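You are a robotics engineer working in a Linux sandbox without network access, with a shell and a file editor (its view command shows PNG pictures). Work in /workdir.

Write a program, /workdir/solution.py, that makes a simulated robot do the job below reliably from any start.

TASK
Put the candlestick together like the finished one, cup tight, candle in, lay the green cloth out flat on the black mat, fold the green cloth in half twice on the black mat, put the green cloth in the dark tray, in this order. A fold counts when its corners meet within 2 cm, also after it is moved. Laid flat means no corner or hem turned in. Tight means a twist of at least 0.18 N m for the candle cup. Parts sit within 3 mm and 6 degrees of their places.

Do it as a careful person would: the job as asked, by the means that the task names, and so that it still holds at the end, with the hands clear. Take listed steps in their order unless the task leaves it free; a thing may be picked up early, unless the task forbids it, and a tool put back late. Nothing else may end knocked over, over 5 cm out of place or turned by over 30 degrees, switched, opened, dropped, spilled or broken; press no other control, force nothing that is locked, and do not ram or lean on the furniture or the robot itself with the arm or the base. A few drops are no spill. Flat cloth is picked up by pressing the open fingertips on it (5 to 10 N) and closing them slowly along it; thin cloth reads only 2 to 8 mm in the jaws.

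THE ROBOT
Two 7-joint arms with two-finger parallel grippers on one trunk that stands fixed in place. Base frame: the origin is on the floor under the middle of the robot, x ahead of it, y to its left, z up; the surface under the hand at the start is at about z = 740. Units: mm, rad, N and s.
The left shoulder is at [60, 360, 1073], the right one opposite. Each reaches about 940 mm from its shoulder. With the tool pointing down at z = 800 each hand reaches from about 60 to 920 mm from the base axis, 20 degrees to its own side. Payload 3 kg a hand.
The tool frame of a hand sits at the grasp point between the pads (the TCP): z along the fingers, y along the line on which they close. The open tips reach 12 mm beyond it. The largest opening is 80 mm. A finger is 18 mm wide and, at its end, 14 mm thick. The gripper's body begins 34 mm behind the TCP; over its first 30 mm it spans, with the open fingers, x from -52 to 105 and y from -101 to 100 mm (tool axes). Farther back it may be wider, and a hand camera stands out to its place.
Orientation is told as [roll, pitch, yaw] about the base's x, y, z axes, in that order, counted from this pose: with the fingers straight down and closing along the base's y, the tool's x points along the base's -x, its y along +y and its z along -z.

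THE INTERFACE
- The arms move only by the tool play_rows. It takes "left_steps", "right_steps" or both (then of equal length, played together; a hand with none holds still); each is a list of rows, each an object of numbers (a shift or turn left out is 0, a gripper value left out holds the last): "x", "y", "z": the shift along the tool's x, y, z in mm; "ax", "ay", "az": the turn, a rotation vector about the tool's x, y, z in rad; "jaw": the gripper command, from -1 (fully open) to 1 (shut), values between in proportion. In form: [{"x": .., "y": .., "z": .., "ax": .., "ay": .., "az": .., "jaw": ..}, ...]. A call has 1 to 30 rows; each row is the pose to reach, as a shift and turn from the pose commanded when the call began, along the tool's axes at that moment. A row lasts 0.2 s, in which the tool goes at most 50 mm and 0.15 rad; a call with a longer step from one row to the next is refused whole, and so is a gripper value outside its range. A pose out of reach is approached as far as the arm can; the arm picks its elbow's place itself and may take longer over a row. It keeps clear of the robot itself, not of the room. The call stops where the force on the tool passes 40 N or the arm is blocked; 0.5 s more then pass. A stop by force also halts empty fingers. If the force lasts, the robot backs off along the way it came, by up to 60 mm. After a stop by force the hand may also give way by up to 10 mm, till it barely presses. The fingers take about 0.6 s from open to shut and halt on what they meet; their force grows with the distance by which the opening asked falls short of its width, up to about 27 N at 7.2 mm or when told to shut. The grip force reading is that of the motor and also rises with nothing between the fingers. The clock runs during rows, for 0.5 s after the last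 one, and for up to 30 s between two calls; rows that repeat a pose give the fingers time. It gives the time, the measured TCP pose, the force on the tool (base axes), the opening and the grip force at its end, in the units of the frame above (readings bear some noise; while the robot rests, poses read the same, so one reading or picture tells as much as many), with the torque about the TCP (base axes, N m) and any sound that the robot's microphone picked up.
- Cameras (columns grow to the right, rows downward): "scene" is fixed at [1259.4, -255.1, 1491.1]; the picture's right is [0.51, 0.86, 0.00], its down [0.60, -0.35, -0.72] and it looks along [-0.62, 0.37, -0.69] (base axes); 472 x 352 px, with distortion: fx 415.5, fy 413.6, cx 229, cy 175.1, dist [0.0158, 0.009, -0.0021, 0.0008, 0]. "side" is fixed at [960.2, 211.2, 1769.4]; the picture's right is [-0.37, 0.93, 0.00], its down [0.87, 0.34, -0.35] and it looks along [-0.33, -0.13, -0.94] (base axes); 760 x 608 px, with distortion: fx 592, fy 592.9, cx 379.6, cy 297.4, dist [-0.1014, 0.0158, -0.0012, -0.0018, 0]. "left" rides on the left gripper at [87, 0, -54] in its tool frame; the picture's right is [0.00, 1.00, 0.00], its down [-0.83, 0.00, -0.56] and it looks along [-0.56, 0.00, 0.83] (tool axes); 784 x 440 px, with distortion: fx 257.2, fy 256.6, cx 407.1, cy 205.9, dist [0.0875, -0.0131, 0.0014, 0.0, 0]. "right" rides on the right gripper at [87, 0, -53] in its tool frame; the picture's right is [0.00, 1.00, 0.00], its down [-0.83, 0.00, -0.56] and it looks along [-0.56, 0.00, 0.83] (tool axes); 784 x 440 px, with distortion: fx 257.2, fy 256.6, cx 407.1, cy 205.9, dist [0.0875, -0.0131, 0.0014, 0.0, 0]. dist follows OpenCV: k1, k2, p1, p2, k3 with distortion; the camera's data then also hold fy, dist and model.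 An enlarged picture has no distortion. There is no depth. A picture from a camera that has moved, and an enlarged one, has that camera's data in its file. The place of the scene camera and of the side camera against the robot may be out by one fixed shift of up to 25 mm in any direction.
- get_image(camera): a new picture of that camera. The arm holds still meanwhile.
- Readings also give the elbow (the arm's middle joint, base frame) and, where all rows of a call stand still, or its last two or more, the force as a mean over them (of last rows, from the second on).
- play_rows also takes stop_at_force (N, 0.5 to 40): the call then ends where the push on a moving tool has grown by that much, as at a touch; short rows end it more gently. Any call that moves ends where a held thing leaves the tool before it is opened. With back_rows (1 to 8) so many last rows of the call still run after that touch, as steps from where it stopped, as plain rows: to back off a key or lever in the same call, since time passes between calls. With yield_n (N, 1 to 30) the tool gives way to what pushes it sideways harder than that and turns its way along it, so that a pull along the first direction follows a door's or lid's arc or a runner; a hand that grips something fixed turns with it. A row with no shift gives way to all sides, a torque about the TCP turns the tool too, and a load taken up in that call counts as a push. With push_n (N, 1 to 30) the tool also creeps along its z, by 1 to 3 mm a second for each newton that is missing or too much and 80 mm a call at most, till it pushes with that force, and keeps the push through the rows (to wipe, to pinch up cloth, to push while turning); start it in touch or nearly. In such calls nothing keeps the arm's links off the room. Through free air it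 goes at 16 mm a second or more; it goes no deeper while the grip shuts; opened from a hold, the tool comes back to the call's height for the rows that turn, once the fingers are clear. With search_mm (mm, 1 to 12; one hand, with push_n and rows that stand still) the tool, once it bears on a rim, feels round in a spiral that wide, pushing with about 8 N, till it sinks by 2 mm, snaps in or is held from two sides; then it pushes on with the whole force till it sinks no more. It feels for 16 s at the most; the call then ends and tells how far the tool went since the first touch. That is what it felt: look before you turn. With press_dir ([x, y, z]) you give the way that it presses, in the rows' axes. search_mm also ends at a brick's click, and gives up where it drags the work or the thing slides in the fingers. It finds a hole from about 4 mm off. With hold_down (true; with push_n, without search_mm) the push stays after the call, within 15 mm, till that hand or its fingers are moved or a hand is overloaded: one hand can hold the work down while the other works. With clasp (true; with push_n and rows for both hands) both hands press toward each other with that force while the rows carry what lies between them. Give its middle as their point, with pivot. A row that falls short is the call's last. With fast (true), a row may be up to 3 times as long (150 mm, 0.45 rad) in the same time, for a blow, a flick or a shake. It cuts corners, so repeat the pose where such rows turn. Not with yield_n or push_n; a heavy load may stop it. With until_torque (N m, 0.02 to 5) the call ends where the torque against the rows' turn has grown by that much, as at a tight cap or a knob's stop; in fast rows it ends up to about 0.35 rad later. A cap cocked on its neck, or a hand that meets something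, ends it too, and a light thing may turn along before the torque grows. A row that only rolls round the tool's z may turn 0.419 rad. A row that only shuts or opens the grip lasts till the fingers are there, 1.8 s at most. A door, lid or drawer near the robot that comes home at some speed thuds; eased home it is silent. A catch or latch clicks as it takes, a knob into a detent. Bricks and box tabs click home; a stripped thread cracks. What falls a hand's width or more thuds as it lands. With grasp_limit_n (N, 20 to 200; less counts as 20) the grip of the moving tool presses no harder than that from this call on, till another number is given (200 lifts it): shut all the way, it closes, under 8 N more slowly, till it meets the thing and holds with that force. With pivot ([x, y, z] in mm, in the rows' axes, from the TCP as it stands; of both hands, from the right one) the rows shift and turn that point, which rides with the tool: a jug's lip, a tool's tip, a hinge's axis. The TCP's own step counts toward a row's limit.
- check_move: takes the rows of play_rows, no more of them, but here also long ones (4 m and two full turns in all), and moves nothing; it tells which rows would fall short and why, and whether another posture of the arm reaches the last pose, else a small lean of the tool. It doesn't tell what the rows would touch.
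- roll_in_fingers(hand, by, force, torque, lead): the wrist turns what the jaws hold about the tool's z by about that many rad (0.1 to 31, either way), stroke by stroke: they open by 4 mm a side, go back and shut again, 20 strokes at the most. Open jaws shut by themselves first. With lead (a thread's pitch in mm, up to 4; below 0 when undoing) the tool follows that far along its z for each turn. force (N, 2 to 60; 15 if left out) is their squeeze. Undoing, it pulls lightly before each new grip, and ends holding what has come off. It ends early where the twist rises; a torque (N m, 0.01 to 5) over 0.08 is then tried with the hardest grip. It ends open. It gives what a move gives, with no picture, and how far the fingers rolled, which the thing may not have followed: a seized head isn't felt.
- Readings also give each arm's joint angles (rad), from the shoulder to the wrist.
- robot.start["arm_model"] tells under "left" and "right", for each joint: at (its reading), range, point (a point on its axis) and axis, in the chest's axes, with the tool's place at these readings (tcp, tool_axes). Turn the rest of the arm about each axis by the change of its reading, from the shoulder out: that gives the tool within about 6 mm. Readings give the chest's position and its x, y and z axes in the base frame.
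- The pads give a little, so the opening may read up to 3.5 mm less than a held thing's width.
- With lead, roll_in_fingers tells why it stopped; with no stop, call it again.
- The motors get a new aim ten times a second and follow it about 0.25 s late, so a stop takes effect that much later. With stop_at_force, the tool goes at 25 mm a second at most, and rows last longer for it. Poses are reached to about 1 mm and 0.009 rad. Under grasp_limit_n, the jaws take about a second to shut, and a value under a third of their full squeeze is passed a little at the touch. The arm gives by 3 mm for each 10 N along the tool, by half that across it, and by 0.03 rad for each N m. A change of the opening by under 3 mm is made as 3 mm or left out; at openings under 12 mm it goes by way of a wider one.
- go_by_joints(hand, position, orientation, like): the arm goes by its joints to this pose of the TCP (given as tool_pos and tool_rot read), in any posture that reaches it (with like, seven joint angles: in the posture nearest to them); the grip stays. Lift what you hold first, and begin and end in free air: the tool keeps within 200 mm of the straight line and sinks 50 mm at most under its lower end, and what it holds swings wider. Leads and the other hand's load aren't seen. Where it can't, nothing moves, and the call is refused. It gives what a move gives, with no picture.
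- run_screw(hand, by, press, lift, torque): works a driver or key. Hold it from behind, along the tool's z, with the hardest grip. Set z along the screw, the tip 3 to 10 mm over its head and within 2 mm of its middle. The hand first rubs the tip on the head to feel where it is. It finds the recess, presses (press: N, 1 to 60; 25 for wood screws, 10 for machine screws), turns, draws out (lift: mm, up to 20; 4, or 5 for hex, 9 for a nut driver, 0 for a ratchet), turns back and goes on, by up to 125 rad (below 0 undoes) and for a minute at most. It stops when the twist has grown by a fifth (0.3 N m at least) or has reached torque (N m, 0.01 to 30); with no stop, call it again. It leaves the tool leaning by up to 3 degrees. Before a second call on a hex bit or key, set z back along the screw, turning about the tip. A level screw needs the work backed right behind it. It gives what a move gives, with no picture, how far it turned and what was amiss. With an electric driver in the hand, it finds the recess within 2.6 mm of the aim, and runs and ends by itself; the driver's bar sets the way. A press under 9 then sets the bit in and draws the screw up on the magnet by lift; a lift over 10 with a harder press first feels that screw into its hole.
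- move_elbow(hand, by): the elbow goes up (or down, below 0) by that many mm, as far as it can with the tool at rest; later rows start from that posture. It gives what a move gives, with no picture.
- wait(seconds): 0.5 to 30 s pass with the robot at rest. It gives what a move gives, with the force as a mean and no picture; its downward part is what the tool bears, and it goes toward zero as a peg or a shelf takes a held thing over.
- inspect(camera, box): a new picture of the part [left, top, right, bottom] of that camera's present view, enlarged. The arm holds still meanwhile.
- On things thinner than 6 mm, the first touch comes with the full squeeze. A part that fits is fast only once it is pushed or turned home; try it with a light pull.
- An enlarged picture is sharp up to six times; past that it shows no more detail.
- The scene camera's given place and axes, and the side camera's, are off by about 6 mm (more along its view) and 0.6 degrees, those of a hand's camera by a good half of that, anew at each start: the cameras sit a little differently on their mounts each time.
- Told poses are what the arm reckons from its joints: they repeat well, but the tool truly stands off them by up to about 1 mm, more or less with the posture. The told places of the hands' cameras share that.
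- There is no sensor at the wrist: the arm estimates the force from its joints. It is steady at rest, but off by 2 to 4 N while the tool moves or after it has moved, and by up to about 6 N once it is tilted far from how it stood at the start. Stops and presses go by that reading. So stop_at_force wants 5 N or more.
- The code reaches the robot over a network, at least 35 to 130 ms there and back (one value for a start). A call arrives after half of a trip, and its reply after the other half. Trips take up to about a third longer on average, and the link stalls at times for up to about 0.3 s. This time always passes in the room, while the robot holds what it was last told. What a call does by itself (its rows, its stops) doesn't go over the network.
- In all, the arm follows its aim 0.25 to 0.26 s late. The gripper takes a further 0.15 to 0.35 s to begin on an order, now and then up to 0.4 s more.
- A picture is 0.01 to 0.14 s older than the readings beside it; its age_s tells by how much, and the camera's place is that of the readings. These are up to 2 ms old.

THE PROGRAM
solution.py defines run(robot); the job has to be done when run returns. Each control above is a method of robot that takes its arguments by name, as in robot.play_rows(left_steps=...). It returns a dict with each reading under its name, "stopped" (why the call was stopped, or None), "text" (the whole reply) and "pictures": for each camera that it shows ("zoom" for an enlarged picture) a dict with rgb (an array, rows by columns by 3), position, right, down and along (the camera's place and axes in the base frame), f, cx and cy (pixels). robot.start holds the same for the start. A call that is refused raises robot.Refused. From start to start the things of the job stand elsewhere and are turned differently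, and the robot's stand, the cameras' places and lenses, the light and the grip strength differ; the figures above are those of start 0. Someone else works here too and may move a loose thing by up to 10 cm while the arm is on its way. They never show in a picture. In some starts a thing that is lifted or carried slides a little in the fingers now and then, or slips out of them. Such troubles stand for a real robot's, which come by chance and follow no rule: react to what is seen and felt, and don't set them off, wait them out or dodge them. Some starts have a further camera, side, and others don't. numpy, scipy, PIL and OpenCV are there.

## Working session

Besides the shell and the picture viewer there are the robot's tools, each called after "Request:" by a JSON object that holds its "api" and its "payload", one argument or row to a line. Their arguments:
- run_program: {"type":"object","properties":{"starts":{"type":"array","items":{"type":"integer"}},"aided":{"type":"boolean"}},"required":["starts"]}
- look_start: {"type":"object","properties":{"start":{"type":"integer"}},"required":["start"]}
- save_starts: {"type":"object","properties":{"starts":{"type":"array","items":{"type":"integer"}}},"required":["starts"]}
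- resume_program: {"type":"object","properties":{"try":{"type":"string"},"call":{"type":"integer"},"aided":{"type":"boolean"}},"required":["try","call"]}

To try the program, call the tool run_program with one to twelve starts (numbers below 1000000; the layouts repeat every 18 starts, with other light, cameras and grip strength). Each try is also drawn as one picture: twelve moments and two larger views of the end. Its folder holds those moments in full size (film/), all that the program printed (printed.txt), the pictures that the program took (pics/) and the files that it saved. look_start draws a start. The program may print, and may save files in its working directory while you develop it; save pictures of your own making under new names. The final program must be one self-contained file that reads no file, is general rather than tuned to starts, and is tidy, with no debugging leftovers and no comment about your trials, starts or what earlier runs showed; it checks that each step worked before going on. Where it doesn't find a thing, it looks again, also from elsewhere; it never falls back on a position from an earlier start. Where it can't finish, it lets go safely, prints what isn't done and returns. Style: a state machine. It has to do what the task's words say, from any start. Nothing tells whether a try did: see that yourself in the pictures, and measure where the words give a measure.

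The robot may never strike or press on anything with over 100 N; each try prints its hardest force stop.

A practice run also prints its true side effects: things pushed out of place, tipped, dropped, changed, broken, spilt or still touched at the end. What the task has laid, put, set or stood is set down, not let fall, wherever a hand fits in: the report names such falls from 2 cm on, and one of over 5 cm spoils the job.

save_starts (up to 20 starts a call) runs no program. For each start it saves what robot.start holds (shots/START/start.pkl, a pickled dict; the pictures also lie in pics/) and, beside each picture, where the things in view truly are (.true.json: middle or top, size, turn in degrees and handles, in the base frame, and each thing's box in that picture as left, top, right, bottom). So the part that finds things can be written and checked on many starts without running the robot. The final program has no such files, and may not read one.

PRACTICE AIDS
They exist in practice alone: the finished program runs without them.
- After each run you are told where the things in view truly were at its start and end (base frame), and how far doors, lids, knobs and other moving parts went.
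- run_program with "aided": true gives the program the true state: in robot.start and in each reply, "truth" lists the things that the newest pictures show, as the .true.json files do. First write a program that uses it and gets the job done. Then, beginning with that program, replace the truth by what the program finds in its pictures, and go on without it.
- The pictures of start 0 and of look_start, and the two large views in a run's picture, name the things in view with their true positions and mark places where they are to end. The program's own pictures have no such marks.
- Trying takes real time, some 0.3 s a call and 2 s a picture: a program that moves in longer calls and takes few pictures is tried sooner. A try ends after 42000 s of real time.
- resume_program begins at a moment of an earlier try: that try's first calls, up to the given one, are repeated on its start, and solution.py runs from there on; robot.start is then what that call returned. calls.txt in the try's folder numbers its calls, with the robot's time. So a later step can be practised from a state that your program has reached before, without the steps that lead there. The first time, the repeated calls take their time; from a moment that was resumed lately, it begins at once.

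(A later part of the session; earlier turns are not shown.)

```bash
cd /workdir; wc -l src/*.py; ls dev tools; cat src/70_cloth.py
```

```text
    42 src/00_head.py
   290 src/10_geometry.py
   189 src/20_arms.py
   291 src/30_table.py
   201 src/40_parts.py
   216 src/50_bench.py
   499 src/60_candlestick.py
   487 src/70_cloth.py
   213 src/90_job.py
  2428 total
dev:
bench1.py
cloth1.py
cloth2.py
cloth3.py
cloth4.py
dbg.py
full.py
lib.py
pinch1.py
r1.py
r2.py
r23.py
r3.py
r4.py
res.py
states.py
stick1.py
stick2.py

tools:
build.py
cam.py
dry_cloth2.py
dry_cloth4.py
dry_cloth5.py
dry_grasps.py
dry_job.py
dry_stick.py
fake.py
fake2.py
fake3.py
grasps.py
head0.py
head1.py
hems.py
lg.py
meas.py
mont.py
off.py
peek.py
pick.py
pics.py
reach.py
sel.py
seq.py
snaps.py
states.py
sub.py
tops.py
truth.py
# ---------------------------------------------------------------------------------------------------------------
# The cloth
# ---------------------------------------------------------------------------------------------------------------

@dataclass
class Grip:
    """Where a hand pinches: one fingertip on the cloth, the other just outside its edge."""
    pose: Pose
    inward: np.ndarray
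    opening: float
    cost: float
    inset: float = 0.0  # along the hem, from the tip that it stands for


class ClothWork:
    """Spreads, folds and puts away the cloth, judging each step by a picture from above."""

    OPENING = 44.0
    OUTSIDE = 5.0  # from the outer fingertip to the cloth's edge
    INSET = 14.0  # from the middle of the fingers to the edge beside them
    CORNER_INSET = 38.0  # the same at the cloth's own corners, which keep a curl if they are pinched
    PRESS = 7.0
    TUCK = 48.0  # a pinch at an edge takes up this much of the cloth
    FOLD_OPENING = 50.0
    STOW_OPENING = 54.0
    STROKE = 0.0
    STRIP_SPAN = 118.0
    LEANS = {"left": 0.3, "right": 0.3}
    NIP_HEIGHT = 4.0
    RIDGE_OPENING = 54.0
    RIDGE_LIFT = 6.0
    RIDGE_STEPS = (88.0, 54.0, 0.0)
    LAYING = ((60.0, 120.0), (125.0, 68.0), (170.0, 25.0), (195.0, 18.0))

    def __init__(self, bench):
        self.bench, self.arms = bench, bench.arms
        self.let_go = []  # (place, corner likeness) of what the hands held last
        self.missed = []  # grips that closed on nothing
        self.areas = []
        self.turn_over = False  # whether the cloth has to be turned over before it is laid out again

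    def seen_from(self, hand, middle, size=None):
        """The cloth in a picture from above a place, enlarged to a square of the given size; None if it does not show."""
        bench, z = self.bench, self.bench.mat_z + 4.0
        bench.park(*(other for other in HANDS if other != hand))
        bench.cruise(hand, bench.overhead(hand, middle - [15.0, 0.0], 400.0 if size else 470.0), width=80.0)
        view = self.arms.zoom(hand, at(middle, z) + size / 2 * SQUARE) if size else self.arms.look(hand)
        return Shape.seen_in(view, z, middle)

    def look(self, hand, middle, size):
        """The cloth from above: enlarged if it lies where it is expected, else wherever wider views show it."""
        shape = self.seen_from(hand, middle, size)
        if shape and shape.whole:
            return shape
        for hand, middle in ((hand, (middle + shape.centre) / 2 - [10.0, 0.0] if shape else middle),
                             ("left", self.bench.tray.centre), ("right", self.bench.mat.centre - [100.0, 200.0])):
            if shape := self.seen_from(hand, middle):
                return shape
        raise Setback("the green cloth is not to be seen")

    # Pinching ----------------------------------------------------------------------------------------------------

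    def grips_at(self, hand, middle, inward, opening):
        """The ways in which a hand can close along a direction at a place."""
        bench, grips = self.bench, []
        tips = middle + np.outer([-1, 1], inward) * (opening / 2 + 7.0)
        if not bench.grid.lookup(bench.top, tips, False).all():
            return grips
        ground = max(bench.spot(tip)[2] for tip in tips)
        for yaw in wrap(angle_of(inward) - math.pi / 2) + math.pi * np.arange(-2, 3):
            outward = way(yaw) * math.copysign(1.0, way(yaw) @ way(heading(hand, middle)))
            for tilt in np.arange(0.0, 0.55, 0.05):
                pose = Pose(at(middle, ground + TIP), yaw, tilt * outward)
                if yaw_allowed(hand, pose) and reach_left(hand, pose) > 5.0:
                    pose = bench.resting(pose, opening, ground)
                    if all(bench.room_for(hand, pose, width) >= 5.0 for width in (opening, opening / 2, 0.0)):
                        again = sum(norm(old.pose.point - pose.point) < 35.0 and old.inward @ inward > 0.9
                                    for old in self.missed)
                        grips.append(Grip(pose, inward, opening, tilt + 0.5 * again))
                    break
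        return grips

    def grips_on(self, hand, shape, tip):
        """Pinches at a tip.  They close along the threads, for a fold across them can leave a kink."""
        near = tip.point + self.INSET * math.sqrt(2) * tip.inward
        opening = self.OPENING + min(16.0, 8.0 * sum(norm(old.pose.point[:2] - near) < 50.0 for old in self.missed))
        inset = self.CORNER_INSET if tip.likeness > 0.45 else self.INSET
        grips = []
        for angle in shape.weave(near) + math.pi / 2 * np.arange(4):
            inward = way(angle)
            if inward @ tip.inward > 0.4:
                start = near + (inset - self.INSET) * left_of(inward) * math.copysign(1.0, left_of(inward) @ tip.inward)
                edge = next((d for d in range(1, 36) if not shape.covers(start - d * inward)), 36)
                middle = start + (opening / 2 - edge - self.OUTSIDE) * inward
                if shape.covers(middle + (opening / 2 + 5.0) * inward):
                    grips += [dataclasses.replace(grip, inset=inset) for grip in self.grips_at(hand, middle, inward, opening)]
        return grips

    def approach(self, grips):
        """The way to the grips: one hand after the other at cruising height, then down together."""
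        above = {hand: self.bench.aloft(hand, grip.pose.point, grip.pose.yaw) for hand, grip in grips.items()}
        down = {hand: [grip.pose.moved(UP * 80.0), grip.pose.moved(UP * 14.0)] for hand, grip in grips.items()}
        return above, down

    def can_reach(self, grips, then=()):
        above, down = self.approach(grips)
        arms, bench = self.arms, self.bench
        if len(grips) == 2:
            turned = bench.parking("left", above["left"].yaw)
            paths = {"left": [arms.aim["left"], turned, above["left"]], "right": [above["right"]] * 3}
        elif "left" in grips:
            paths = {"left": [arms.aim["left"], above["left"]], "right": [bench.parking("right")] * 2}
            down["right"] = [bench.parking("right")] * 2
        else:
            paths = {"right": [above["right"]]}
        return arms.can_follow({hand: path + down[hand] + [poses[hand] for poses in then]
                                for hand, path in paths.items()})

    def pinch(self, grips, lift=25.0):
        arms, bench = self.arms, self.bench
        above, down = self.approach(grips)
        if "right" not in grips:
            bench.park("right")
        for hand in sorted(grips, reverse=True):
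            bench.cruise(hand, above[hand], width=grips[hand].opening)
        if arms.follow(down) or arms.fell_short:
            raise Setback("the way down to the cloth was blocked")
        self.close_on(grips, lift)

    def close_on(self, grips, lift):
        """Press the open fingertips on the cloth, close them slowly along it and lift a little."""
        arms = self.arms
        arms.follow({hand: [grip.pose.moved(UP * 5.0)] for hand, grip in grips.items()}, step=10.0)
        shares = np.array([1.0, 1.0, 1.0, 1.0, 0.75, 0.5, 0.0])
        arms.play({hand: [arms.aim[hand]] * len(shares) for hand in grips},
                  {hand: shares * grip.opening for hand, grip in grips.items()}, push_n=self.PRESS, grasp_limit_n=200.0)
        arms.jaws(0.0, *grips)
        arms.follow({hand: [arms.aim[hand].moved(UP * lift)] for hand in grips}, step=13.0)
        empty = [grip for hand, grip in grips.items() if not self.holds(hand)]
        if empty:
            self.missed += empty
            self.release(grips)
            raise Setback("the fingers closed on nothing")
        self.missed = []

    def holds(self, hand):
        return 0.4 < self.arms.width(hand) < 25.0

    def open_hands(self, hands, z, hover, widest):
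        """Set down what the hands hold and open them as far as there is room."""
        arms, bench = self.arms, self.bench
        low = {hand: bench.resting(arms.aim[hand], widest, z, hover) for hand in hands}
        opening = next((width for width in np.arange(widest, 16.0, -8.0)
                        if all(bench.room_for(hand, pose, width) >= 5.0 for hand, pose in low.items())), 16.0)
        arms.follow({hand: [pose] for hand, pose in low.items()}, step=12.0)
        arms.jaws(opening, *hands)
        return low, opening

    def release(self, hands, z=None, hover=4.0, widest=56.0, stroke=(0.0, 0.0, 8.0)):
        """Let go, stroke away and lift the hands off."""
        bench = self.bench
        z = bench.mat_z if z is None else z
        low, opening = self.open_hands(hands, z, hover, widest)
        ends = {hand: self.reaching(hand, pose.point + stroke, pose.yaw) for hand, pose in low.items()}
        ends = {hand: end.at_height(max(end.point[2], bench.resting(end, opening, z, hover).point[2]))
                for hand, end in ends.items()}
        self.arms.follow({hand: [end, end.moved(UP * 12.0), end.moved(UP * 50.0)] for hand, end in ends.items()}, step=15.0)
        bench.rise(*hands)

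    def carry(self, paths, step=30.0):
        stopped = self.arms.follow(paths, step=step)
        if not all(self.holds(hand) for hand in paths):
            raise Setback("the cloth slipped out of the fingers")
        if stopped:
            stopped = self.arms.follow({hand: path[-1:] for hand, path in paths.items()}, step=step)
        if stopped or not all(self.holds(hand) for hand in paths):
            raise Setback("the hands were stopped while they carried the cloth")

    def reaching(self, hand, point, yaw):
        """The pose nearest to upright at a point, or as near to the point as the arm gets with the hand off the mat."""
        point = np.array(point, float)
        while (pose := within_reach(hand, point, yaw, most=0.95)) is None:
            point[0] -= 4.0
        return pose.at_height(max(point[2], self.bench.resting(pose, 0.0, self.bench.mat_z + 3.0).point[2]))

    # Spreading ---------------------------------------------------------------------------------------------------

    def trail(self, hand):
        """Let the cloth hang from one hand, then draw it across the mat so that its lowest corner trails."""
        bench, here = self.bench, self.arms.aim[hand]
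        ends = {"left": [(-175, -150), (65, 105)], "right": [(-165, 175), (25, -125)]}[hand]
        start, end = bench.mat.centre + np.array(ends, float)
        low, high = np.array(YAW_RANGE[hand]) + sorted((heading(hand, start), heading(hand, end)), reverse=True)
        yaw = float(np.clip(here.yaw, low, high))
        way_points = [at(here.point, bench.mat_z + 220.0), at(start, bench.mat_z + 400.0)]
        self.carry({hand: [self.reaching(hand, point, yaw) for point in way_points]}, 44.0)
        way_points = [at(start + 0.25 * (end - start), bench.mat_z + 340.0), at(end, bench.mat_z + 40.0)]
        self.carry({hand: [self.reaching(hand, point, yaw) for point in way_points]})
        self.release([hand], hover=10.0)
        return end

    def shake_out(self, shape, tips):
        """With one hand: from a true corner if one shows, else from the tip that hung lowest, else from the middle."""
        self.areas, self.turn_over = [], False
        origin = self.let_go[0][0] if self.let_go else shape.centre
        reach = max((norm(tip.point - origin) for tip in tips), default=0.0)
        choices = [(grip.cost - 1.5 * max(tip.likeness - 0.4, 0) - norm(tip.point - origin) / reach
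                    + (0.3 if hand == "right" else 0.0) + 0.02 * abs(grip.pose.yaw - self.arms.aim[hand].yaw),
                    hand, grip, tip) for tip in tips for hand in HANDS for grip in self.grips_on(hand, shape, tip)]
        free = self.bench.grid.lookup(self.bench.top & (self.bench.padded[2][1] < 0), shape.grid.xy, False)
        depth = ndimage.distance_transform_edt(shape.mask & free)
        middle = shape.grid.xy[np.unravel_index(np.argmax(depth), depth.shape)]
        choices += [(0.2 + grip.cost, hand, grip, Tip(middle, way(0.0), np.eye(2), 0.0)) for hand in HANDS for turn in (0, 1)
                    for grip in self.grips_at(hand, middle, way(shape.weave(middle) + turn * math.pi / 2), 64.0)]
        for _, hand, grip, tip in sorted(choices, key=lambda choice: choice[0])[:10]:
            if self.can_reach({hand: grip}):
                self.pinch({hand: grip})
                self.let_go = [(self.trail(hand), tip.likeness)]
                return
        raise Setback("no part of the cloth can be pinched")

    def line(self, x, height, span, yaws):
        """Both hands side by side over the mat."""
        middle = self.bench.mat.centre[1] - 12.0 + max(0.0, span - 290.0) / 4
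        poses = {hand: self.reaching(hand, (x, middle + side * span / 2, self.bench.mat_z + height), yaws[hand])
                 for hand, side in zip(HANDS, (1, -1))}
        x = min(pose.point[0] for pose in poses.values())
        return {hand: self.reaching(hand, (x, *pose.point[1:]), pose.yaw) for hand, pose in poses.items()}

    def carry_both(self, lines, step=30.0):
        self.carry({hand: [poses[hand] for poses in lines] for hand in HANDS}, step)

    def hanging(self, grips):
        """The yaws and the span with which both hands first hold up the cloth."""
        across = (grips["left"].pose.point - grips["right"].pose.point)[:2]
        turn = wrap(math.pi / 2 - angle_of(across))
        return {hand: grip.pose.yaw + turn for hand, grip in grips.items()}, norm(across) - 8.0

    def pair_up(self, shape, pairs):
        """Grips for both hands on the best pair of tips that they can take together; the pairs come with a cost."""
        options = functools.cache(lambda hand, k: self.grips_on(hand, shape, tips[k]))
        tips = [tip for _, left, right in pairs for tip in (left, right)]
        number = {id(tip): k for k, tip in enumerate(tips)}
        choices = []
        for cost, left, right in sorted(pairs, key=lambda pair: pair[0])[:14]:
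            across = unit(left.point - right.point)
            for both in itertools.product(options("left", number[id(left)]), options("right", number[id(right)])):
                askew = sum(0.01 * grip.inset * abs(grip.inward @ across) - 0.05 * side * grip.pose.axes[:2, 0] @ across
                            for grip, side in zip(both, (1, -1)))
                choices.append((cost + askew + both[0].cost + both[1].cost, dict(zip(HANDS, both)), (left, right)))
        asked = 0
        for _, grips, chosen in sorted(choices, key=lambda choice: choice[0]):
            yaws, span = self.hanging(grips)
            lines = [self.line(self.bench.mat.centre[0] + x, 330.0, span, yaws) for x in (-150.0, 60.0)]
            opening = max(grip.opening for grip in grips.values())
            if (all(yaw_allowed(hand, pose) for poses in lines for hand, pose in poses.items())
                    and gap_between_hands({hand: grip.pose for hand, grip in grips.items()}, opening) > 18.0
                    and gap_between_hands(lines[0], 0.0) > 18.0):
                if self.can_reach(grips, lines[:1]):
                    return grips, chosen
                asked += 1
                if asked > 10:
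                    break
        return None, None

    def stretch(self, x, due, yaws):
        """Move the hands apart till the cloth between them is taut.  Tells the span that leaves it just slack."""
        arms = self.arms

        def span():
            return arms.pose("left").point[1] - arms.pose("right").point[1]

        before = span()
        for _ in range(2):
            stopped = arms.follow({hand: [pose] for hand, pose in self.line(x, 330.0, due + 78.0, yaws).items()},
                                  step=5.0, stop_at_force=5.0)
            if not all(self.holds(hand) for hand in HANDS):
                raise Setback("the cloth slipped out of the fingers")
            if not stopped or span() > min(before + 8.0, due - 10.0):
                break
        return span() - 6.0 * bool(stopped)

    @property
    def before_table(self):
        return self.bench.mat.corners()[:, 0].min() - 80.0

    def spread(self, grips, tips):
        """Hold the cloth up with both hands, stretch it and lay it down.

        Two corners of one hem are laid down toward the robot, which leaves the cloth flat.  Anything else is drawn
        in over the table's edge, which strokes out the corners that hang free and leaves them within reach."""
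        arms, bench = self.arms, self.bench
        middle, out = bench.mat.centre[0], self.before_table
        self.pinch(grips)
        yaws, span = self.hanging(grips)
        lifted = {hand: self.reaching(hand, at(grip.pose.point, bench.mat_z + 170.0), grip.pose.yaw)
                  for hand, grip in grips.items()}
        self.carry_both([lifted, self.line(middle - 100.0, 330.0, span, yaws)], 40.0)
        due = CLOTH_SIDE - sum(grip.inset for grip in grips.values())
        span = self.stretch(middle - 100.0, due, yaws)
        hem = min(tip.likeness for tip in tips) > 0.45 and abs(span - due) < 20.0
        self.turn_over = hem and not self.turn_over
        near = bench.mat.corners()[[0, 3], 0].max() + 14.0
        if self.turn_over:
            end = near + self.TUCK
            self.carry_both([self.line(end + 295.0, 290.0, span, yaws)], 30.0)
            stops = ((265, 245), (205, 205), (50, 62), (0, 24))
            self.carry_both([self.line(end + x, height, span, yaws) for x, height in stops], 35.0)
            self.release(HANDS, widest=40.0, hover=5.0, stroke=(-45.0, 0.0, 2.0))
        else:
            end = near + CLOTH_SIDE - self.TUCK + 22.0
            self.carry_both([self.line(out, 330.0, span, yaws)], 30.0)
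            stops = ((out, 120), (out + 90, 80), (end - 40, 40), (end, 26))
            self.carry_both([self.line(x, height, span, yaws) for x, height in stops], 35.0)
            self.release(HANDS, widest=32.0, hover=6.0, stroke=(45.0, 0.0, 2.0))
        self.let_go = [(arms.aim[hand].point[:2], tip.likeness) for hand, tip in zip(HANDS, tips)]

    def pairs(self, shape, tips):
        """Pairs of places to hold the cloth up by, with their costs: the best are the two ends of one hem."""
        def worth(tip):
            return max([tip.likeness] + [0.75 * was for place, was in self.let_go if norm(place - tip.point) < 70.0])

        def along_side(tip, other):
            return float((tip.sides @ unit(other.point - tip.point)).max() > 0.95) * min(1.0, worth(tip) + 0.3)

        couples = [(-worth(one) - worth(other), one, other) for one, other in itertools.combinations(tips, 2)]
        couples += [(-1.2 * tip.likeness, tip, end) for tip in tips if tip.likeness > 0.6 for end in shape.hem_ends(tip)]
        pairs = []
        for cost, one, other in couples:
            length = norm(one.point - other.point)
            cost += max(0.0, CLOTH_SIDE - length) / 250.0 + 0.8 * (length > CLOTH_SIDE + 35.0)
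            cost -= 0.25 * (along_side(one, other) + along_side(other, one))
            for left, right in ((one, other), (other, one)):
                across = unit(left.point - right.point)
                if length > 150.0 and across[1] > -0.25:
                    pairs.append((cost + 0.15 * (1 - across[1]), left, right))
        return pairs

    def open_further(self, shape):
        """One step toward a flat cloth.  A folded side hem would stay folded between two hands."""
        tips = shape.tips()
        share = shape.area / CLOTH_SIDE ** 2
        self.areas.append(share)
        stalled = len(self.areas) > 3 and max(self.areas[-3:]) < min(0.92, max(self.areas[:-3]) + 0.03)
        frame = Rectangle.around(shape.outline)
        side_folded = 0.7 < share < 0.92 and frame.size[1] < CLOTH_SIDE - 20.0 and shape.area > 0.92 * frame.size.prod()
        if share > 0.27 and not stalled and not side_folded:
            grips, chosen = self.pair_up(shape, self.pairs(shape, tips))
            if grips:
                return self.spread(grips, chosen)
        self.shake_out(shape, tips)

    def smooth(self, shape, corners, layers):
        """Stroke these corners outward with shut fingers and press them down, for they keep a curl otherwise."""
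        arms, bench = self.arms, self.bench
        points = shape.meeting_points()[0][corners]
        for hand, side in (("right", -1), ("left", 1)):
            mine = points[side * (points[:, 1] - bench.mat.centre[1] + 70.0) > 0]
            for number, corner in enumerate(mine):
                inward, ground = unit(shape.centre - corner), bench.spot(corner)[2]
                end = self.reaching(hand, at(corner + 14.0 * inward, ground + TIP), heading(hand, corner) - side * 3.0)
                end = bench.resting(end.moved(at(-TIP * end.lean, 0.0)), 0.0, ground, 3.0 + 2.0 * layers)
                start = end.moved(at(45.0 * inward, 0.0))
                if number == 0:
                    bench.park(*(other for other in HANDS if other != hand))
                    bench.cruise(hand, bench.aloft(hand, start.point, start.yaw), width=0.0)
                if min(bench.room_for(hand, pose, 0.0) for pose in (start, end)) >= 4.0:
                    if (arms.move(hand, start.moved(UP * 45.0)) or arms.move(hand, start, end, step=12.0)
                            or arms.play({hand: [arms.aim[hand]] * 4}, push_n=self.PRESS)):
                        raise Setback("the way to a corner of the cloth was blocked")
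                    arms.move(hand, end.moved(UP * 45.0), step=25.0)

    def put_down(self):
        """After a setback: whatever a hand still holds is laid on the mat."""
        holding = [hand for hand in HANDS if self.holds(hand)]
        high = [hand for hand in holding if self.arms.aim[hand].point[2] > self.bench.mat_z + 70.0]
        if len(holding) == 1 and high:
            self.bench.park(*(hand for hand in HANDS if hand not in holding))
            self.let_go = [(self.trail(holding[0]), 0.0)]
        elif holding:
            self.release(holding, hover=15.0)

    # Folding -----------------------------------------------------------------------------------------------------

    def draw_in(self, yaws, places, stops):
        """Lift the cloth so that it hangs free, and draw it straight in over the table's edge, by (x, height) stops.

        A curve would drag the lowest layer aside."""
        bench, aim, out = self.bench, self.arms.aim, self.before_table
        self.carry({hand: [self.reaching(hand, at(aim[hand].point, bench.mat_z + 185.0), aim[hand].yaw)] for hand in yaws}, 25.0)
        for leg, step in ((((out, 185),), 30.0), (((out, 75), *stops), 20.0)):
            self.carry({hand: [self.reaching(hand, (x, places[hand], bench.mat_z + height), yaws[hand])
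                               for x, height in leg] for hand in yaws}, step)

    def lay_on_mat(self, yaws, places, end):
        self.draw_in(yaws, places, ((self.before_table + 90.0, 55), (end, 30)))
        self.release(list(yaws), hover=15.0, widest=32.0, stroke=(self.STROKE, 0.0, 8.0))

    def fold_first(self, shape):
        """Both hands take the middles of the side hems."""
        near_right, far_right, far_left, near_left = shape.corners()
        middles = {"left": (near_left + far_left) / 2, "right": (near_right + far_right) / 2}
        across = unit(middles["left"] - middles["right"])
        options = []
        for hand, side in zip(HANDS, (1, -1)):
            edge = next(d for d in range(-25, 100) if shape.covers(middles[hand] - side * d * across))
            middle = middles[hand] - side * (edge + 16.0) * across
            options.append(sorted(self.grips_at(hand, middle, left_of(across), self.FOLD_OPENING),
                                  key=lambda grip: abs(grip.pose.yaw + side * math.pi / 2)))
        for both in itertools.product(*options):
            grips = dict(zip(HANDS, both))
            if self.can_reach(grips):
                self.pinch(grips)
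                yaws, span = self.hanging(grips)
                x, y = self.bench.mat.centre - [22.0, 5.0]
                return self.lay_on_mat(yaws, {"left": y + span / 2 + 4.0, "right": y - span / 2 - 4.0}, x)
        raise Setback("the side hems cannot be pinched")

    def left_grip(self, middle, inward, opening):
        grips = self.grips_at("left", middle, inward, opening)
        for grip in sorted(grips, key=lambda grip: grip.cost + abs(grip.pose.yaw)):
            if self.can_reach({"left": grip}):
                return grip
        raise Setback("the folded cloth cannot be pinched")

    def astride(self, middle, away, height):
        """Both hands on the line that halves the strip, the left one beyond the right one and leaning away from it."""
        return {hand: self.bench.resting(Pose(at(middle + side * self.STRIP_SPAN / 2 * away, 0.0),
                                              angle_of(away) - math.pi * (side > 0), -side * self.LEANS[hand] * away),
                                         0.0, self.bench.mat_z, height) for hand, side in zip(HANDS, (1, -1))}

    def nip(self, hand, pose):
        """Take a ridge that stands already, without rubbing on the upper layer."""
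        self.arms.move(hand, pose.moved(UP * 10.0), step=25.0)
        self.arms.move(hand, pose, step=6.0)
        shares = np.array([1.0, 0.75, 0.5, 0.25, 0.0])
        self.arms.play({hand: [pose] * len(shares)}, {hand: shares * self.RIDGE_OPENING})
        self.arms.jaws(0.0, hand)
        if not self.holds(hand):
            raise Setback("the fingers closed on nothing")

    def raise_ridge(self, ends, away):
        """On the strip's open side a pinch would raise the upper layer alone.  So the right hand raises a ridge where
        the layers are joined and works it across."""
        arms, last = self.arms, ends["right"]
        first = last.moved(at(self.STRIP_SPAN * away, -self.NIP_HEIGHT))
        self.pinch({"right": Grip(first, left_of(away), self.FOLD_OPENING, 0.0)}, self.RIDGE_LIFT + self.NIP_HEIGHT)
        for left in self.RIDGE_STEPS:
            arms.jaws(self.RIDGE_OPENING, "right")
            self.nip("right", last.moved(at(left * away, 0.0)))
            self.carry({"right": [arms.aim["right"].moved(UP * self.RIDGE_LIFT * (left > 0))]}, 6.0)

    def fold_second(self, shape):
        """Both hands hold the strip up by its middle and lay it down with the fold toward the tray."""
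        arms, bench = self.arms, self.bench
        corners = np.array(shape.corners())
        middle, away = corners.mean(0), unit(corners[[1, 2]].sum(0) - corners[[0, 3]].sum(0))
        ends = self.astride(middle, away, self.NIP_HEIGHT)
        self.raise_ridge(ends, away)
        beside = Pose(ends["left"].point + [0.0, 220.0, 0.0], ends["left"].yaw)
        bench.cruise("left", beside.at_height(bench.table_z + bench.CRUISE), width=self.RIDGE_OPENING)
        if arms.move("left", beside.moved(UP * 90.0), ends["left"].moved(UP * 60.0)) or arms.fell_short:
            raise Setback("the way down to the cloth was blocked")
        self.nip("left", ends["left"])
        self.carry_both([self.astride(middle, away, 165.0)], 25.0)
        x, y = bench.mat.centre - [95.0, 150.0]
        self.carry_both([self.astride(np.array([x, y]), way(0.0), 150.0)], 25.0)
        self.carry_both([self.astride(np.array([x, y + along]), way(0.0), height) for along, height in self.LAYING], 20.0)
        low, _ = self.open_hands(HANDS, bench.mat_z, 15.0, 32.0)
        arms.follow({hand: [pose.moved(UP * 20.0), pose.moved(UP * 60.0)] for hand, pose in low.items()}, step=15.0)
        arms.move("left", Pose(low["left"].point + [0.0, 220.0, 130.0], low["left"].yaw))
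        bench.rise(*HANDS)

    def stow(self, shape):
        """The left hand takes the packet by its last fold and draws it over the rim into the tray."""
        bench, tray = self.bench, self.bench.tray
        _, _, far, near = shape.corners()
        inward = left_of(unit(near - far))
        grip = self.left_grip((far + near) / 2 + (self.STOW_OPENING / 2 - self.OUTSIDE) * inward, inward, self.STOW_OPENING)
        self.pinch({"left": grip})
        yaw = grip.pose.yaw + wrap(angle_of(-tray.axes[1]) - angle_of(inward))
        rim = -tray.size[1] / 2
        end = rim + 30.0 + CLOTH_SIDE / 2 - self.TUCK
        for stops in (((rim - 25.0, 62.0), (rim + 45.0, 62.0)), ((end - 20.0, 45.0), (end, 34.0))):
            self.carry({"left": [self.reaching("left", at(tray.place([0.0, along]), bench.mat_z + height), yaw)
                                 for along, height in stops]}, 15.0)
        self.release(["left"], z=bench.table_z + TRAY_FLOOR, hover=16.0, widest=24.0, stroke=at(20.0 * tray.axes[1], 10.0))
```

```bash
cd /workdir; cat src/00_head.py src/20_arms.py src/90_job.py
```

```text
"""Put a candlestick together, then spread, fold and put away a cloth.

Lengths are in mm, angles in rad, all in the robot's base frame.  The file holds, in this order: poses and
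cameras, the arms, seeing the table, keeping clear of things, the candlestick, the cloth, and the state machine.
"""
import collections
import contextlib
import dataclasses
import enum
import functools
import itertools
import math
from dataclasses import dataclass

import cv2
import numpy as np
from scipy import ndimage
from scipy.optimize import least_squares, linear_sum_assignment
from scipy.spatial import ConvexHull, KDTree
from scipy.spatial.transform import Rotation
from scipy.stats import siegelslopes

HANDS = ("left", "right")
SHOULDER = {"left": np.array([60.0, 360.0, 1073.0]), "right": np.array([60.0, -360.0, 1073.0])}
YAW_RANGE = {"left": (-3.35, 1.80), "right": (-1.80, 3.35)}  # about the way from the shoulder to the hand
ARM_SPAN = 719.0  # shoulder to wrist, stretched out
UPPER_ARM, FOREARM = 327.0, 393.0
WRIST_BACK, WRIST_ASIDE = 207.0, 88.0  # the wrist joint, from the TCP
TIP = 12.0  # the fingertips reach this far beyond the TCP
TABLE_GUESS = 740.0
MAT_THICKNESS = 2.0
TRAY_RIM, TRAY_FLOOR = 25.0, 5.0
CLOTH_SIDE, STRIPE_PITCH, STRIPE_WIDTH = 292.0, 48.7, 9.5
UP = np.array([0.0, 0.0, 1.0])
SQUARE = np.array([[-1.0, -1.0, 0.0], [1.0, -1.0, 0.0], [1.0, 1.0, 0.0], [-1.0, 1.0, 0.0]])
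FINGERS_DOWN = np.diag([-1.0, 1.0, -1.0])


class Setback(Exception):
    """A step did not work; the state machine looks again and tries anew."""


# ---------------------------------------------------------------------------------------------------------------
# The arms
# ---------------------------------------------------------------------------------------------------------------

class Arms:
    """Moves the hands through poses given in the base frame, and takes pictures."""

    ROWS_PER_CALL = 30
    TURN_PER_ROW = 0.135
    ROLL_PER_ROW = 0.38

    def __init__(self, robot):
        self.robot = robot
        self.reading = robot.start
        self.fell_short = False
        self.camera_error = {hand: np.zeros(6) for hand in HANDS}
        self.aim = {hand: self.pose(hand) for hand in HANDS}
        self.unsure = dict.fromkeys(HANDS, False)

    def pose(self, hand):
        """The measured pose; the last joint tells how far the wrist is wound up."""
        point = self.reading[hand + "_tool_pos"]
        axes = Rotation.from_euler("xyz", self.reading[hand + "_tool_rot"]).as_matrix() @ FINGERS_DOWN
        wound = self.reading[hand + "_joint angles"][6]
        return Pose.from_axes(point, axes, heading(hand, point) + (wound if hand == "left" else -wound))

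    def width(self, hand):
        return self.reading[hand + "_width"]

    def force(self, hand):
        return np.array(self.reading[hand + "_ft_force"], float)

    def twist(self, hand):
        return self.reading[hand + "_torque"][2]

    def row(self, hand, pose, width):
        start = self.aim[hand]
        shift = start.axes.T @ (pose.point - start.point)
        turn = Rotation.from_matrix(start.axes.T @ pose.axes).as_rotvec()
        if norm(pose.lean - start.lean) < 1e-9:
            turn = np.array([0.0, 0.0, start.yaw - pose.yaw])
        elif abs(pose.yaw - start.yaw) > math.pi:
            turn *= 1 - 2 * math.pi / norm(turn)
        row = dict(zip(("x", "y", "z", "ax", "ay", "az"), map(float, np.r_[shift, turn])))
        if width is not None:
            row["jaw"] = float(np.clip(1 - width / 40, -1, 1))
        return row

    def play(self, poses, widths=None, **options):
        """One call: for each hand a list of poses, one to a row, and maybe one of openings.  Tells why it stopped."""
        steps = {hand + "_steps": [self.row(hand, pose, widths[hand][i] if widths else None)
                                   for i, pose in enumerate(rows)] for hand, rows in poses.items()}
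        before = dict(self.aim)
        self.reading = self.robot.play_rows(**steps, **options)
        stopped = self.reading["stopped"]
        self.fell_short = "out of reach" in self.reading["text"]
        for hand, rows in poses.items():
            self.track_aim(hand, [before[hand]] + rows, stopped, "push_n" in options)
        return stopped

    def track_aim(self, hand, rows, stopped, pushed):
        """Rows count from the commanded pose, which is not told: follow it from the rows and the readings.

        A push leaves it deeper than the hand is; by how much shows after the next move through free air."""
        measured = self.pose(hand)
        free = norm(self.force(hand)) < 7.0
        if stopped or pushed or self.fell_short:
            self.aim[hand], self.unsure[hand] = measured, pushed and not stopped
        elif self.unsure[hand] and free and norm(rows[-1].point - rows[0].point) > 10.0:
            self.aim[hand], self.unsure[hand] = measured, False
        else:
            astray = norm(measured.point - rows[-1].point) > 4.0 or rows[-1].angle_to(measured) > 0.05
            self.aim[hand] = rows[-1].blend(measured, free * (0.6 if astray else 0.25))

    def follow(self, paths, step=40.0, width=None, rest=0, **options):
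        """Go through waypoints, both hands in step.  Tells why it stopped, or None."""
        rows = {hand: [] for hand in paths}
        here = {hand: self.aim[hand] for hand in paths}
        for leg in zip(*paths.values()):
            goals = dict(zip(paths, leg))
            count = max(self.rows_needed(here[hand], goals[hand], step) for hand in paths)
            for hand in paths:
                rows[hand] += [here[hand].blend(goals[hand], (i + 1) / count) for i in range(count)]
            here = goals
        rows = {hand: poses + poses[-1:] * rest for hand, poses in rows.items()}
        total = len(next(iter(rows.values())))
        first = 0
        while first < total:
            last = self.end_of_call(rows, first, total)
            part = {hand: poses[first:last] for hand, poses in rows.items()}
            widths = None if width is None else {hand: [width] * (last - first) for hand in paths}
            if any(self.rows_needed(self.aim[hand], part[hand][0], 46.0, 0.148) > 1 for hand in paths):
                stopped = self.follow({hand: part[hand][:1] for hand in paths}, min(step, 30.0), width, **options)
                last = first + 1
            else:
                stopped = self.play(part, widths, **options)
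            if stopped:
                return stopped
            first = last
        return None

    def rows_needed(self, start, goal, step, turn=TURN_PER_ROW):
        only_rolls = norm(goal.point - start.point) < 1e-6 and norm(goal.lean - start.lean) < 1e-9
        turns = start.angle_to(goal) / (self.ROLL_PER_ROW + 1e-6 if only_rolls else turn)
        return max(1, math.ceil(max(norm(goal.point - start.point) / step, turns) - 1e-6))

    def end_of_call(self, rows, first, total):
        """A call takes 30 rows and well under half a turn."""
        last = first + 1
        while last < min(total, first + self.ROWS_PER_CALL) and all(
                self.aim[hand].angle_to(poses[last]) < 2.9 for hand, poses in rows.items()):
            last += 1
        return last

    def can_follow(self, paths):
        """Whether the robot reckons that it can go through these waypoints."""
        rows = {hand: [] for hand in paths}
        here = {hand: self.aim[hand] for hand in paths}
        for leg in zip(*paths.values()):
            goals = dict(zip(paths, leg))
            count = max(self.rows_needed(here[hand], goals[hand], 600.0, 1.2) for hand in paths)
            for hand in paths:
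                rows[hand] += [self.row(hand, here[hand].blend(goals[hand], (i + 1) / count), None)
                               for i in range(count)]
            here = goals
        try:
            reply = self.robot.check_move(**{hand + "_steps": steps for hand, steps in rows.items()})
        except self.robot.Refused:
            return False
        return "would fall short" not in reply["text"]

    def move(self, hand, *poses, **options):
        return self.follow({hand: poses}, **options)

    def roll(self, hand, angle, per_row=ROLL_PER_ROW, **options):
        """Turn a hand about its own axis, in one call."""
        count = max(1, math.ceil(abs(angle) / per_row))
        return self.play({hand: [self.aim[hand].turned(angle * (k + 1) / count) for k in range(count)]}, **options)

    def centre(self, hand, offset, xy):
        """Bring a point that rides with the tool over a place, going by the readings."""
        for _ in range(3):
            miss = xy - self.pose(hand).place(offset)[:2]
            if norm(miss) > 0.45:
                self.move(hand, self.aim[hand].moved(at(0.85 * miss, 0.0)))

    def jaws(self, width, *hands, **options):
        """Open or shut the jaws; a call that ends early, as when soft things give, is repeated."""
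        for _ in range(4):
            if not self.play({hand: [self.aim[hand]] for hand in hands}, {hand: [width] for hand in hands}, **options):
                return

    def wait(self, seconds):
        self.reading = self.robot.wait(seconds=seconds)

    def view(self, picture, camera):
        view = View(picture, camera).correct(self.camera_error[camera])
        for hand in HANDS:
            solids = hand_skin(4 * round(self.width(hand) / 4))
            for points in solids[:3] if hand == camera else solids:
                view.paint(view.hidden, self.pose(hand).place(points))
        margin = 2 * int(view.focal[0] / 60) + 1
        view.hidden = cv2.dilate(view.hidden, np.ones((margin, margin), np.uint8))
        return view

    def look(self, camera):
        return self.view(self.robot.get_image(camera=camera)["pictures"][camera], camera)

    def lens(self, hand):
        """The hand's camera as it stands now, without a new picture."""
        start = self.robot.start
        view = View(start["pictures"][hand], hand)
        axes = Rotation.from_euler("xyz", start[hand + "_tool_rot"]).as_matrix() @ FINGERS_DOWN
        pose = self.pose(hand)
        view.told_position = pose.place(axes.T @ (view.told_position - start[hand + "_tool_pos"]))
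        view.told_axes = pose.axes @ axes.T @ view.told_axes
        return view.correct(self.camera_error[hand])

    def zoom(self, hand, points):
        """An enlarged picture from the hand's camera that takes in these points."""
        lens = self.lens(hand)
        pixels = np.clip(lens.project(points).reshape(-1, 2), 0, lens.size)
        low, high = pixels.min(0), pixels.max(0)
        size = lens.size * np.clip(np.max((high - low) / lens.size), 1 / 6, 0.95)
        corner = np.clip((low + high - size) / 2, 0, lens.size - size)
        box = [int(v) for v in np.r_[corner, corner + size]]
        return self.view(self.robot.inspect(camera=hand, box=box)["pictures"]["zoom"], hand)


# ---------------------------------------------------------------------------------------------------------------
# The state machine
# ---------------------------------------------------------------------------------------------------------------

class State(enum.IntEnum):
    SURVEY = enum.auto()
    STAND_FOOT = enum.auto()
    THREAD_PART = enum.auto()
    SET_ON_CUP = enum.auto()
    TIGHTEN_CUP = enum.auto()
    PUT_IN_CANDLE = enum.auto()
    JUDGE_CANDLESTICK = enum.auto()
    FIND_PARTS = enum.auto()  # after a setback with the candlestick
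    JUDGE_OPEN_CLOTH = enum.auto()
    SPREAD = enum.auto()
    SMOOTH = enum.auto()
    FOLD_FIRST = enum.auto()
    JUDGE_STRIP = enum.auto()
    FOLD_SECOND = enum.auto()
    JUDGE_PACKET = enum.auto()
    STOW = enum.auto()
    UNFOLD = enum.auto()  # after a fold that is not good enough
    PUT_CLOTH_DOWN = enum.auto()  # after a setback with the cloth
    END = enum.auto()


class Job:
    """Each state is the method of its name: it does one step, checks it and tells the next state."""

    STEPS = ("put the candlestick together", "lay the green cloth out flat", "fold the green cloth twice",
             "put the green cloth in the dark tray")
    MOST_SETBACKS = 10  # in any one state
    TIME_LIMIT = 2600.0
    SIZES = ((292.0, 292.0), (150.0, 296.0), (152.0, 152.0))  # of the cloth's outline after no, one and two folds
    SLACK = (11.0, 13.0, 14.0)  # by how much each may be off
    LOOSE_CORNERS = ([0, 1, 2, 3], [0, 3], [0])

    def __init__(self, robot):
        self.robot = robot
        self.bench = Bench(robot)
        self.stick = CandlestickWork(self.bench)
        self.cloth = ClothWork(self.bench)
        self.steps_done = 0
        self.setbacks = collections.Counter()
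        self.shape = None  # the cloth as last seen
        self.folds = 0
        self.stowed = False
        self.smoothed = False
        self.near_misses = 0  # how often the cloth lay open but not quite flat

    def run(self):
        state = State.SURVEY
        while state is not State.END:
            if state in (State.SPREAD, State.UNFOLD, State.FIND_PARTS) and self.clock > self.TIME_LIMIT:
                break
            state = self.attempt(state)
        self.let_go()
        if self.steps_done < len(self.STEPS):
            print("Not done: " + "; ".join(self.STEPS[self.steps_done:]) + ".")

    @property
    def clock(self):
        return self.bench.arms.reading["clock"]

    def attempt(self, state):
        """Run a state.  A refused move, or a picture that makes no sense, counts as a setback too."""
        try:
            return getattr(self, state.name.lower())()
        except (Setback, self.robot.Refused, ValueError, IndexError) as trouble:
            print(f"{state.name}: {trouble}")
            self.setbacks[state] += 1
            if self.setbacks[state] > self.MOST_SETBACKS:
                return State.END
            if state is State.SURVEY:
                return state
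            return State.FIND_PARTS if state <= State.FIND_PARTS else State.PUT_CLOTH_DOWN

    def let_go(self):
        """Set down what is still held and take the hands clear."""
        if self.stick.held:
            self.attempt(State.FIND_PARTS)
        elif self.steps_done:
            self.attempt(State.PUT_CLOTH_DOWN)
        with contextlib.suppress(self.robot.Refused):
            self.bench.park(*HANDS)

    # The candlestick ---------------------------------------------------------------------------------------------

    def survey(self):
        stances = self.bench.survey(20.0 * self.setbacks[State.SURVEY] * way(2.4 * self.setbacks[State.SURVEY]))
        for part, stance in stances.items():
            self.stick.note(part, stance.place, stance.lean)
        return State.STAND_FOOT if len(stances) == len(PARTS) else State.FIND_PARTS

    def next_on_candlestick(self):
        stick = self.stick
        if not stick.foot_stands_clear():
            return State.STAND_FOOT
        if PAN not in stick.stack:
            return State.THREAD_PART
        if CUP not in stick.stack:
            return State.SET_ON_CUP
        if not stick.tight:
            return State.TIGHTEN_CUP
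        return State.JUDGE_CANDLESTICK if CANDLE in stick.stack else State.PUT_IN_CANDLE

    def stand_foot(self):
        self.stick.stand_foot()
        return self.next_on_candlestick()

    def thread_part(self):
        self.stick.thread(PARTS[1 + len(self.stick.stack)])
        return self.next_on_candlestick()

    def set_on_cup(self):
        self.stick.set_on_cup()
        return self.next_on_candlestick()

    def tighten_cup(self):
        self.stick.tighten_cup()
        return self.next_on_candlestick()

    def put_in_candle(self):
        self.stick.put_in_candle()
        return self.next_on_candlestick()

    def judge_candlestick(self):
        self.stick.check_candle()
        self.steps_done = 1
        return State.JUDGE_OPEN_CLOTH

    def find_parts(self):
        self.stick.put_back()
        self.stick.find()
        return self.next_on_candlestick()

    # The cloth ---------------------------------------------------------------------------------------------------

    def judge_cloth(self):
        return (State.JUDGE_OPEN_CLOTH, State.JUDGE_STRIP, State.JUDGE_PACKET)[self.folds]

    def excess(self):
        """By how much the cloth's outline is farther off its due size than it may be."""
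        return self.shape.misfit(self.SIZES[self.folds]) - self.SLACK[self.folds]

    def lies_on(self, ground, margin):
        return ground.outside(self.shape.outline).max() < margin

    def judge_open_cloth(self):
        self.shape = self.cloth.look("right", self.bench.mat.centre, 430.0)
        if self.excess() > 20.0 or not self.lies_on(self.bench.mat, 2.0):
            return State.SPREAD
        if self.excess() > -3.0 and not self.smoothed:
            return State.SMOOTH
        if self.excess() > min(1.5 * self.near_misses, 7.0):
            self.near_misses += 1
            return State.SPREAD
        self.steps_done = 2
        return State.FOLD_FIRST

    def spread(self):
        self.smoothed = False
        self.cloth.open_further(self.shape)
        return State.JUDGE_OPEN_CLOTH

    def smooth(self):
        self.smoothed = True
        self.cloth.smooth(self.shape, self.LOOSE_CORNERS[self.folds], 2 ** self.folds)
        return self.judge_cloth()

    def fold_first(self):
        self.cloth.fold_first(self.shape)
        self.folds, self.smoothed = 1, False
        return State.JUDGE_STRIP

    def judge_strip(self):
        self.shape = self.cloth.look("left", self.bench.mat.centre + [-60.0, 0.0], 360.0)
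        return State.FOLD_SECOND if self.excess() < 0.0 and self.lies_on(self.bench.mat, 2.0) else State.UNFOLD

    def fold_second(self):
        self.cloth.fold_second(self.shape)
        self.folds, self.smoothed = 2, False
        return State.JUDGE_PACKET

    def judge_packet(self):
        bench = self.bench
        self.shape = self.cloth.look("left", bench.tray.centre if self.stowed else bench.mat.centre - [45.0, 0.0], 280.0)
        if self.excess() > 0.0:
            return State.UNFOLD
        if self.lies_on(bench.tray, -6.0):
            self.steps_done = 4
            return State.END
        self.steps_done = 3
        return State.STOW if self.lies_on(bench.mat, 2.0) else State.UNFOLD

    def stow(self):
        self.bench.check_tray()
        self.cloth.stow(self.shape)
        self.stowed, self.smoothed = True, False
        return State.JUDGE_PACKET

    def unfold(self):
        self.steps_done, self.folds, self.stowed, self.smoothed = 1, 0, False, False
        self.cloth.shake_out(self.shape, [])
        return State.JUDGE_OPEN_CLOTH

    def put_cloth_down(self):
        self.cloth.put_down()
        return self.judge_cloth()


def run(robot):
    Job(robot).run()
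```

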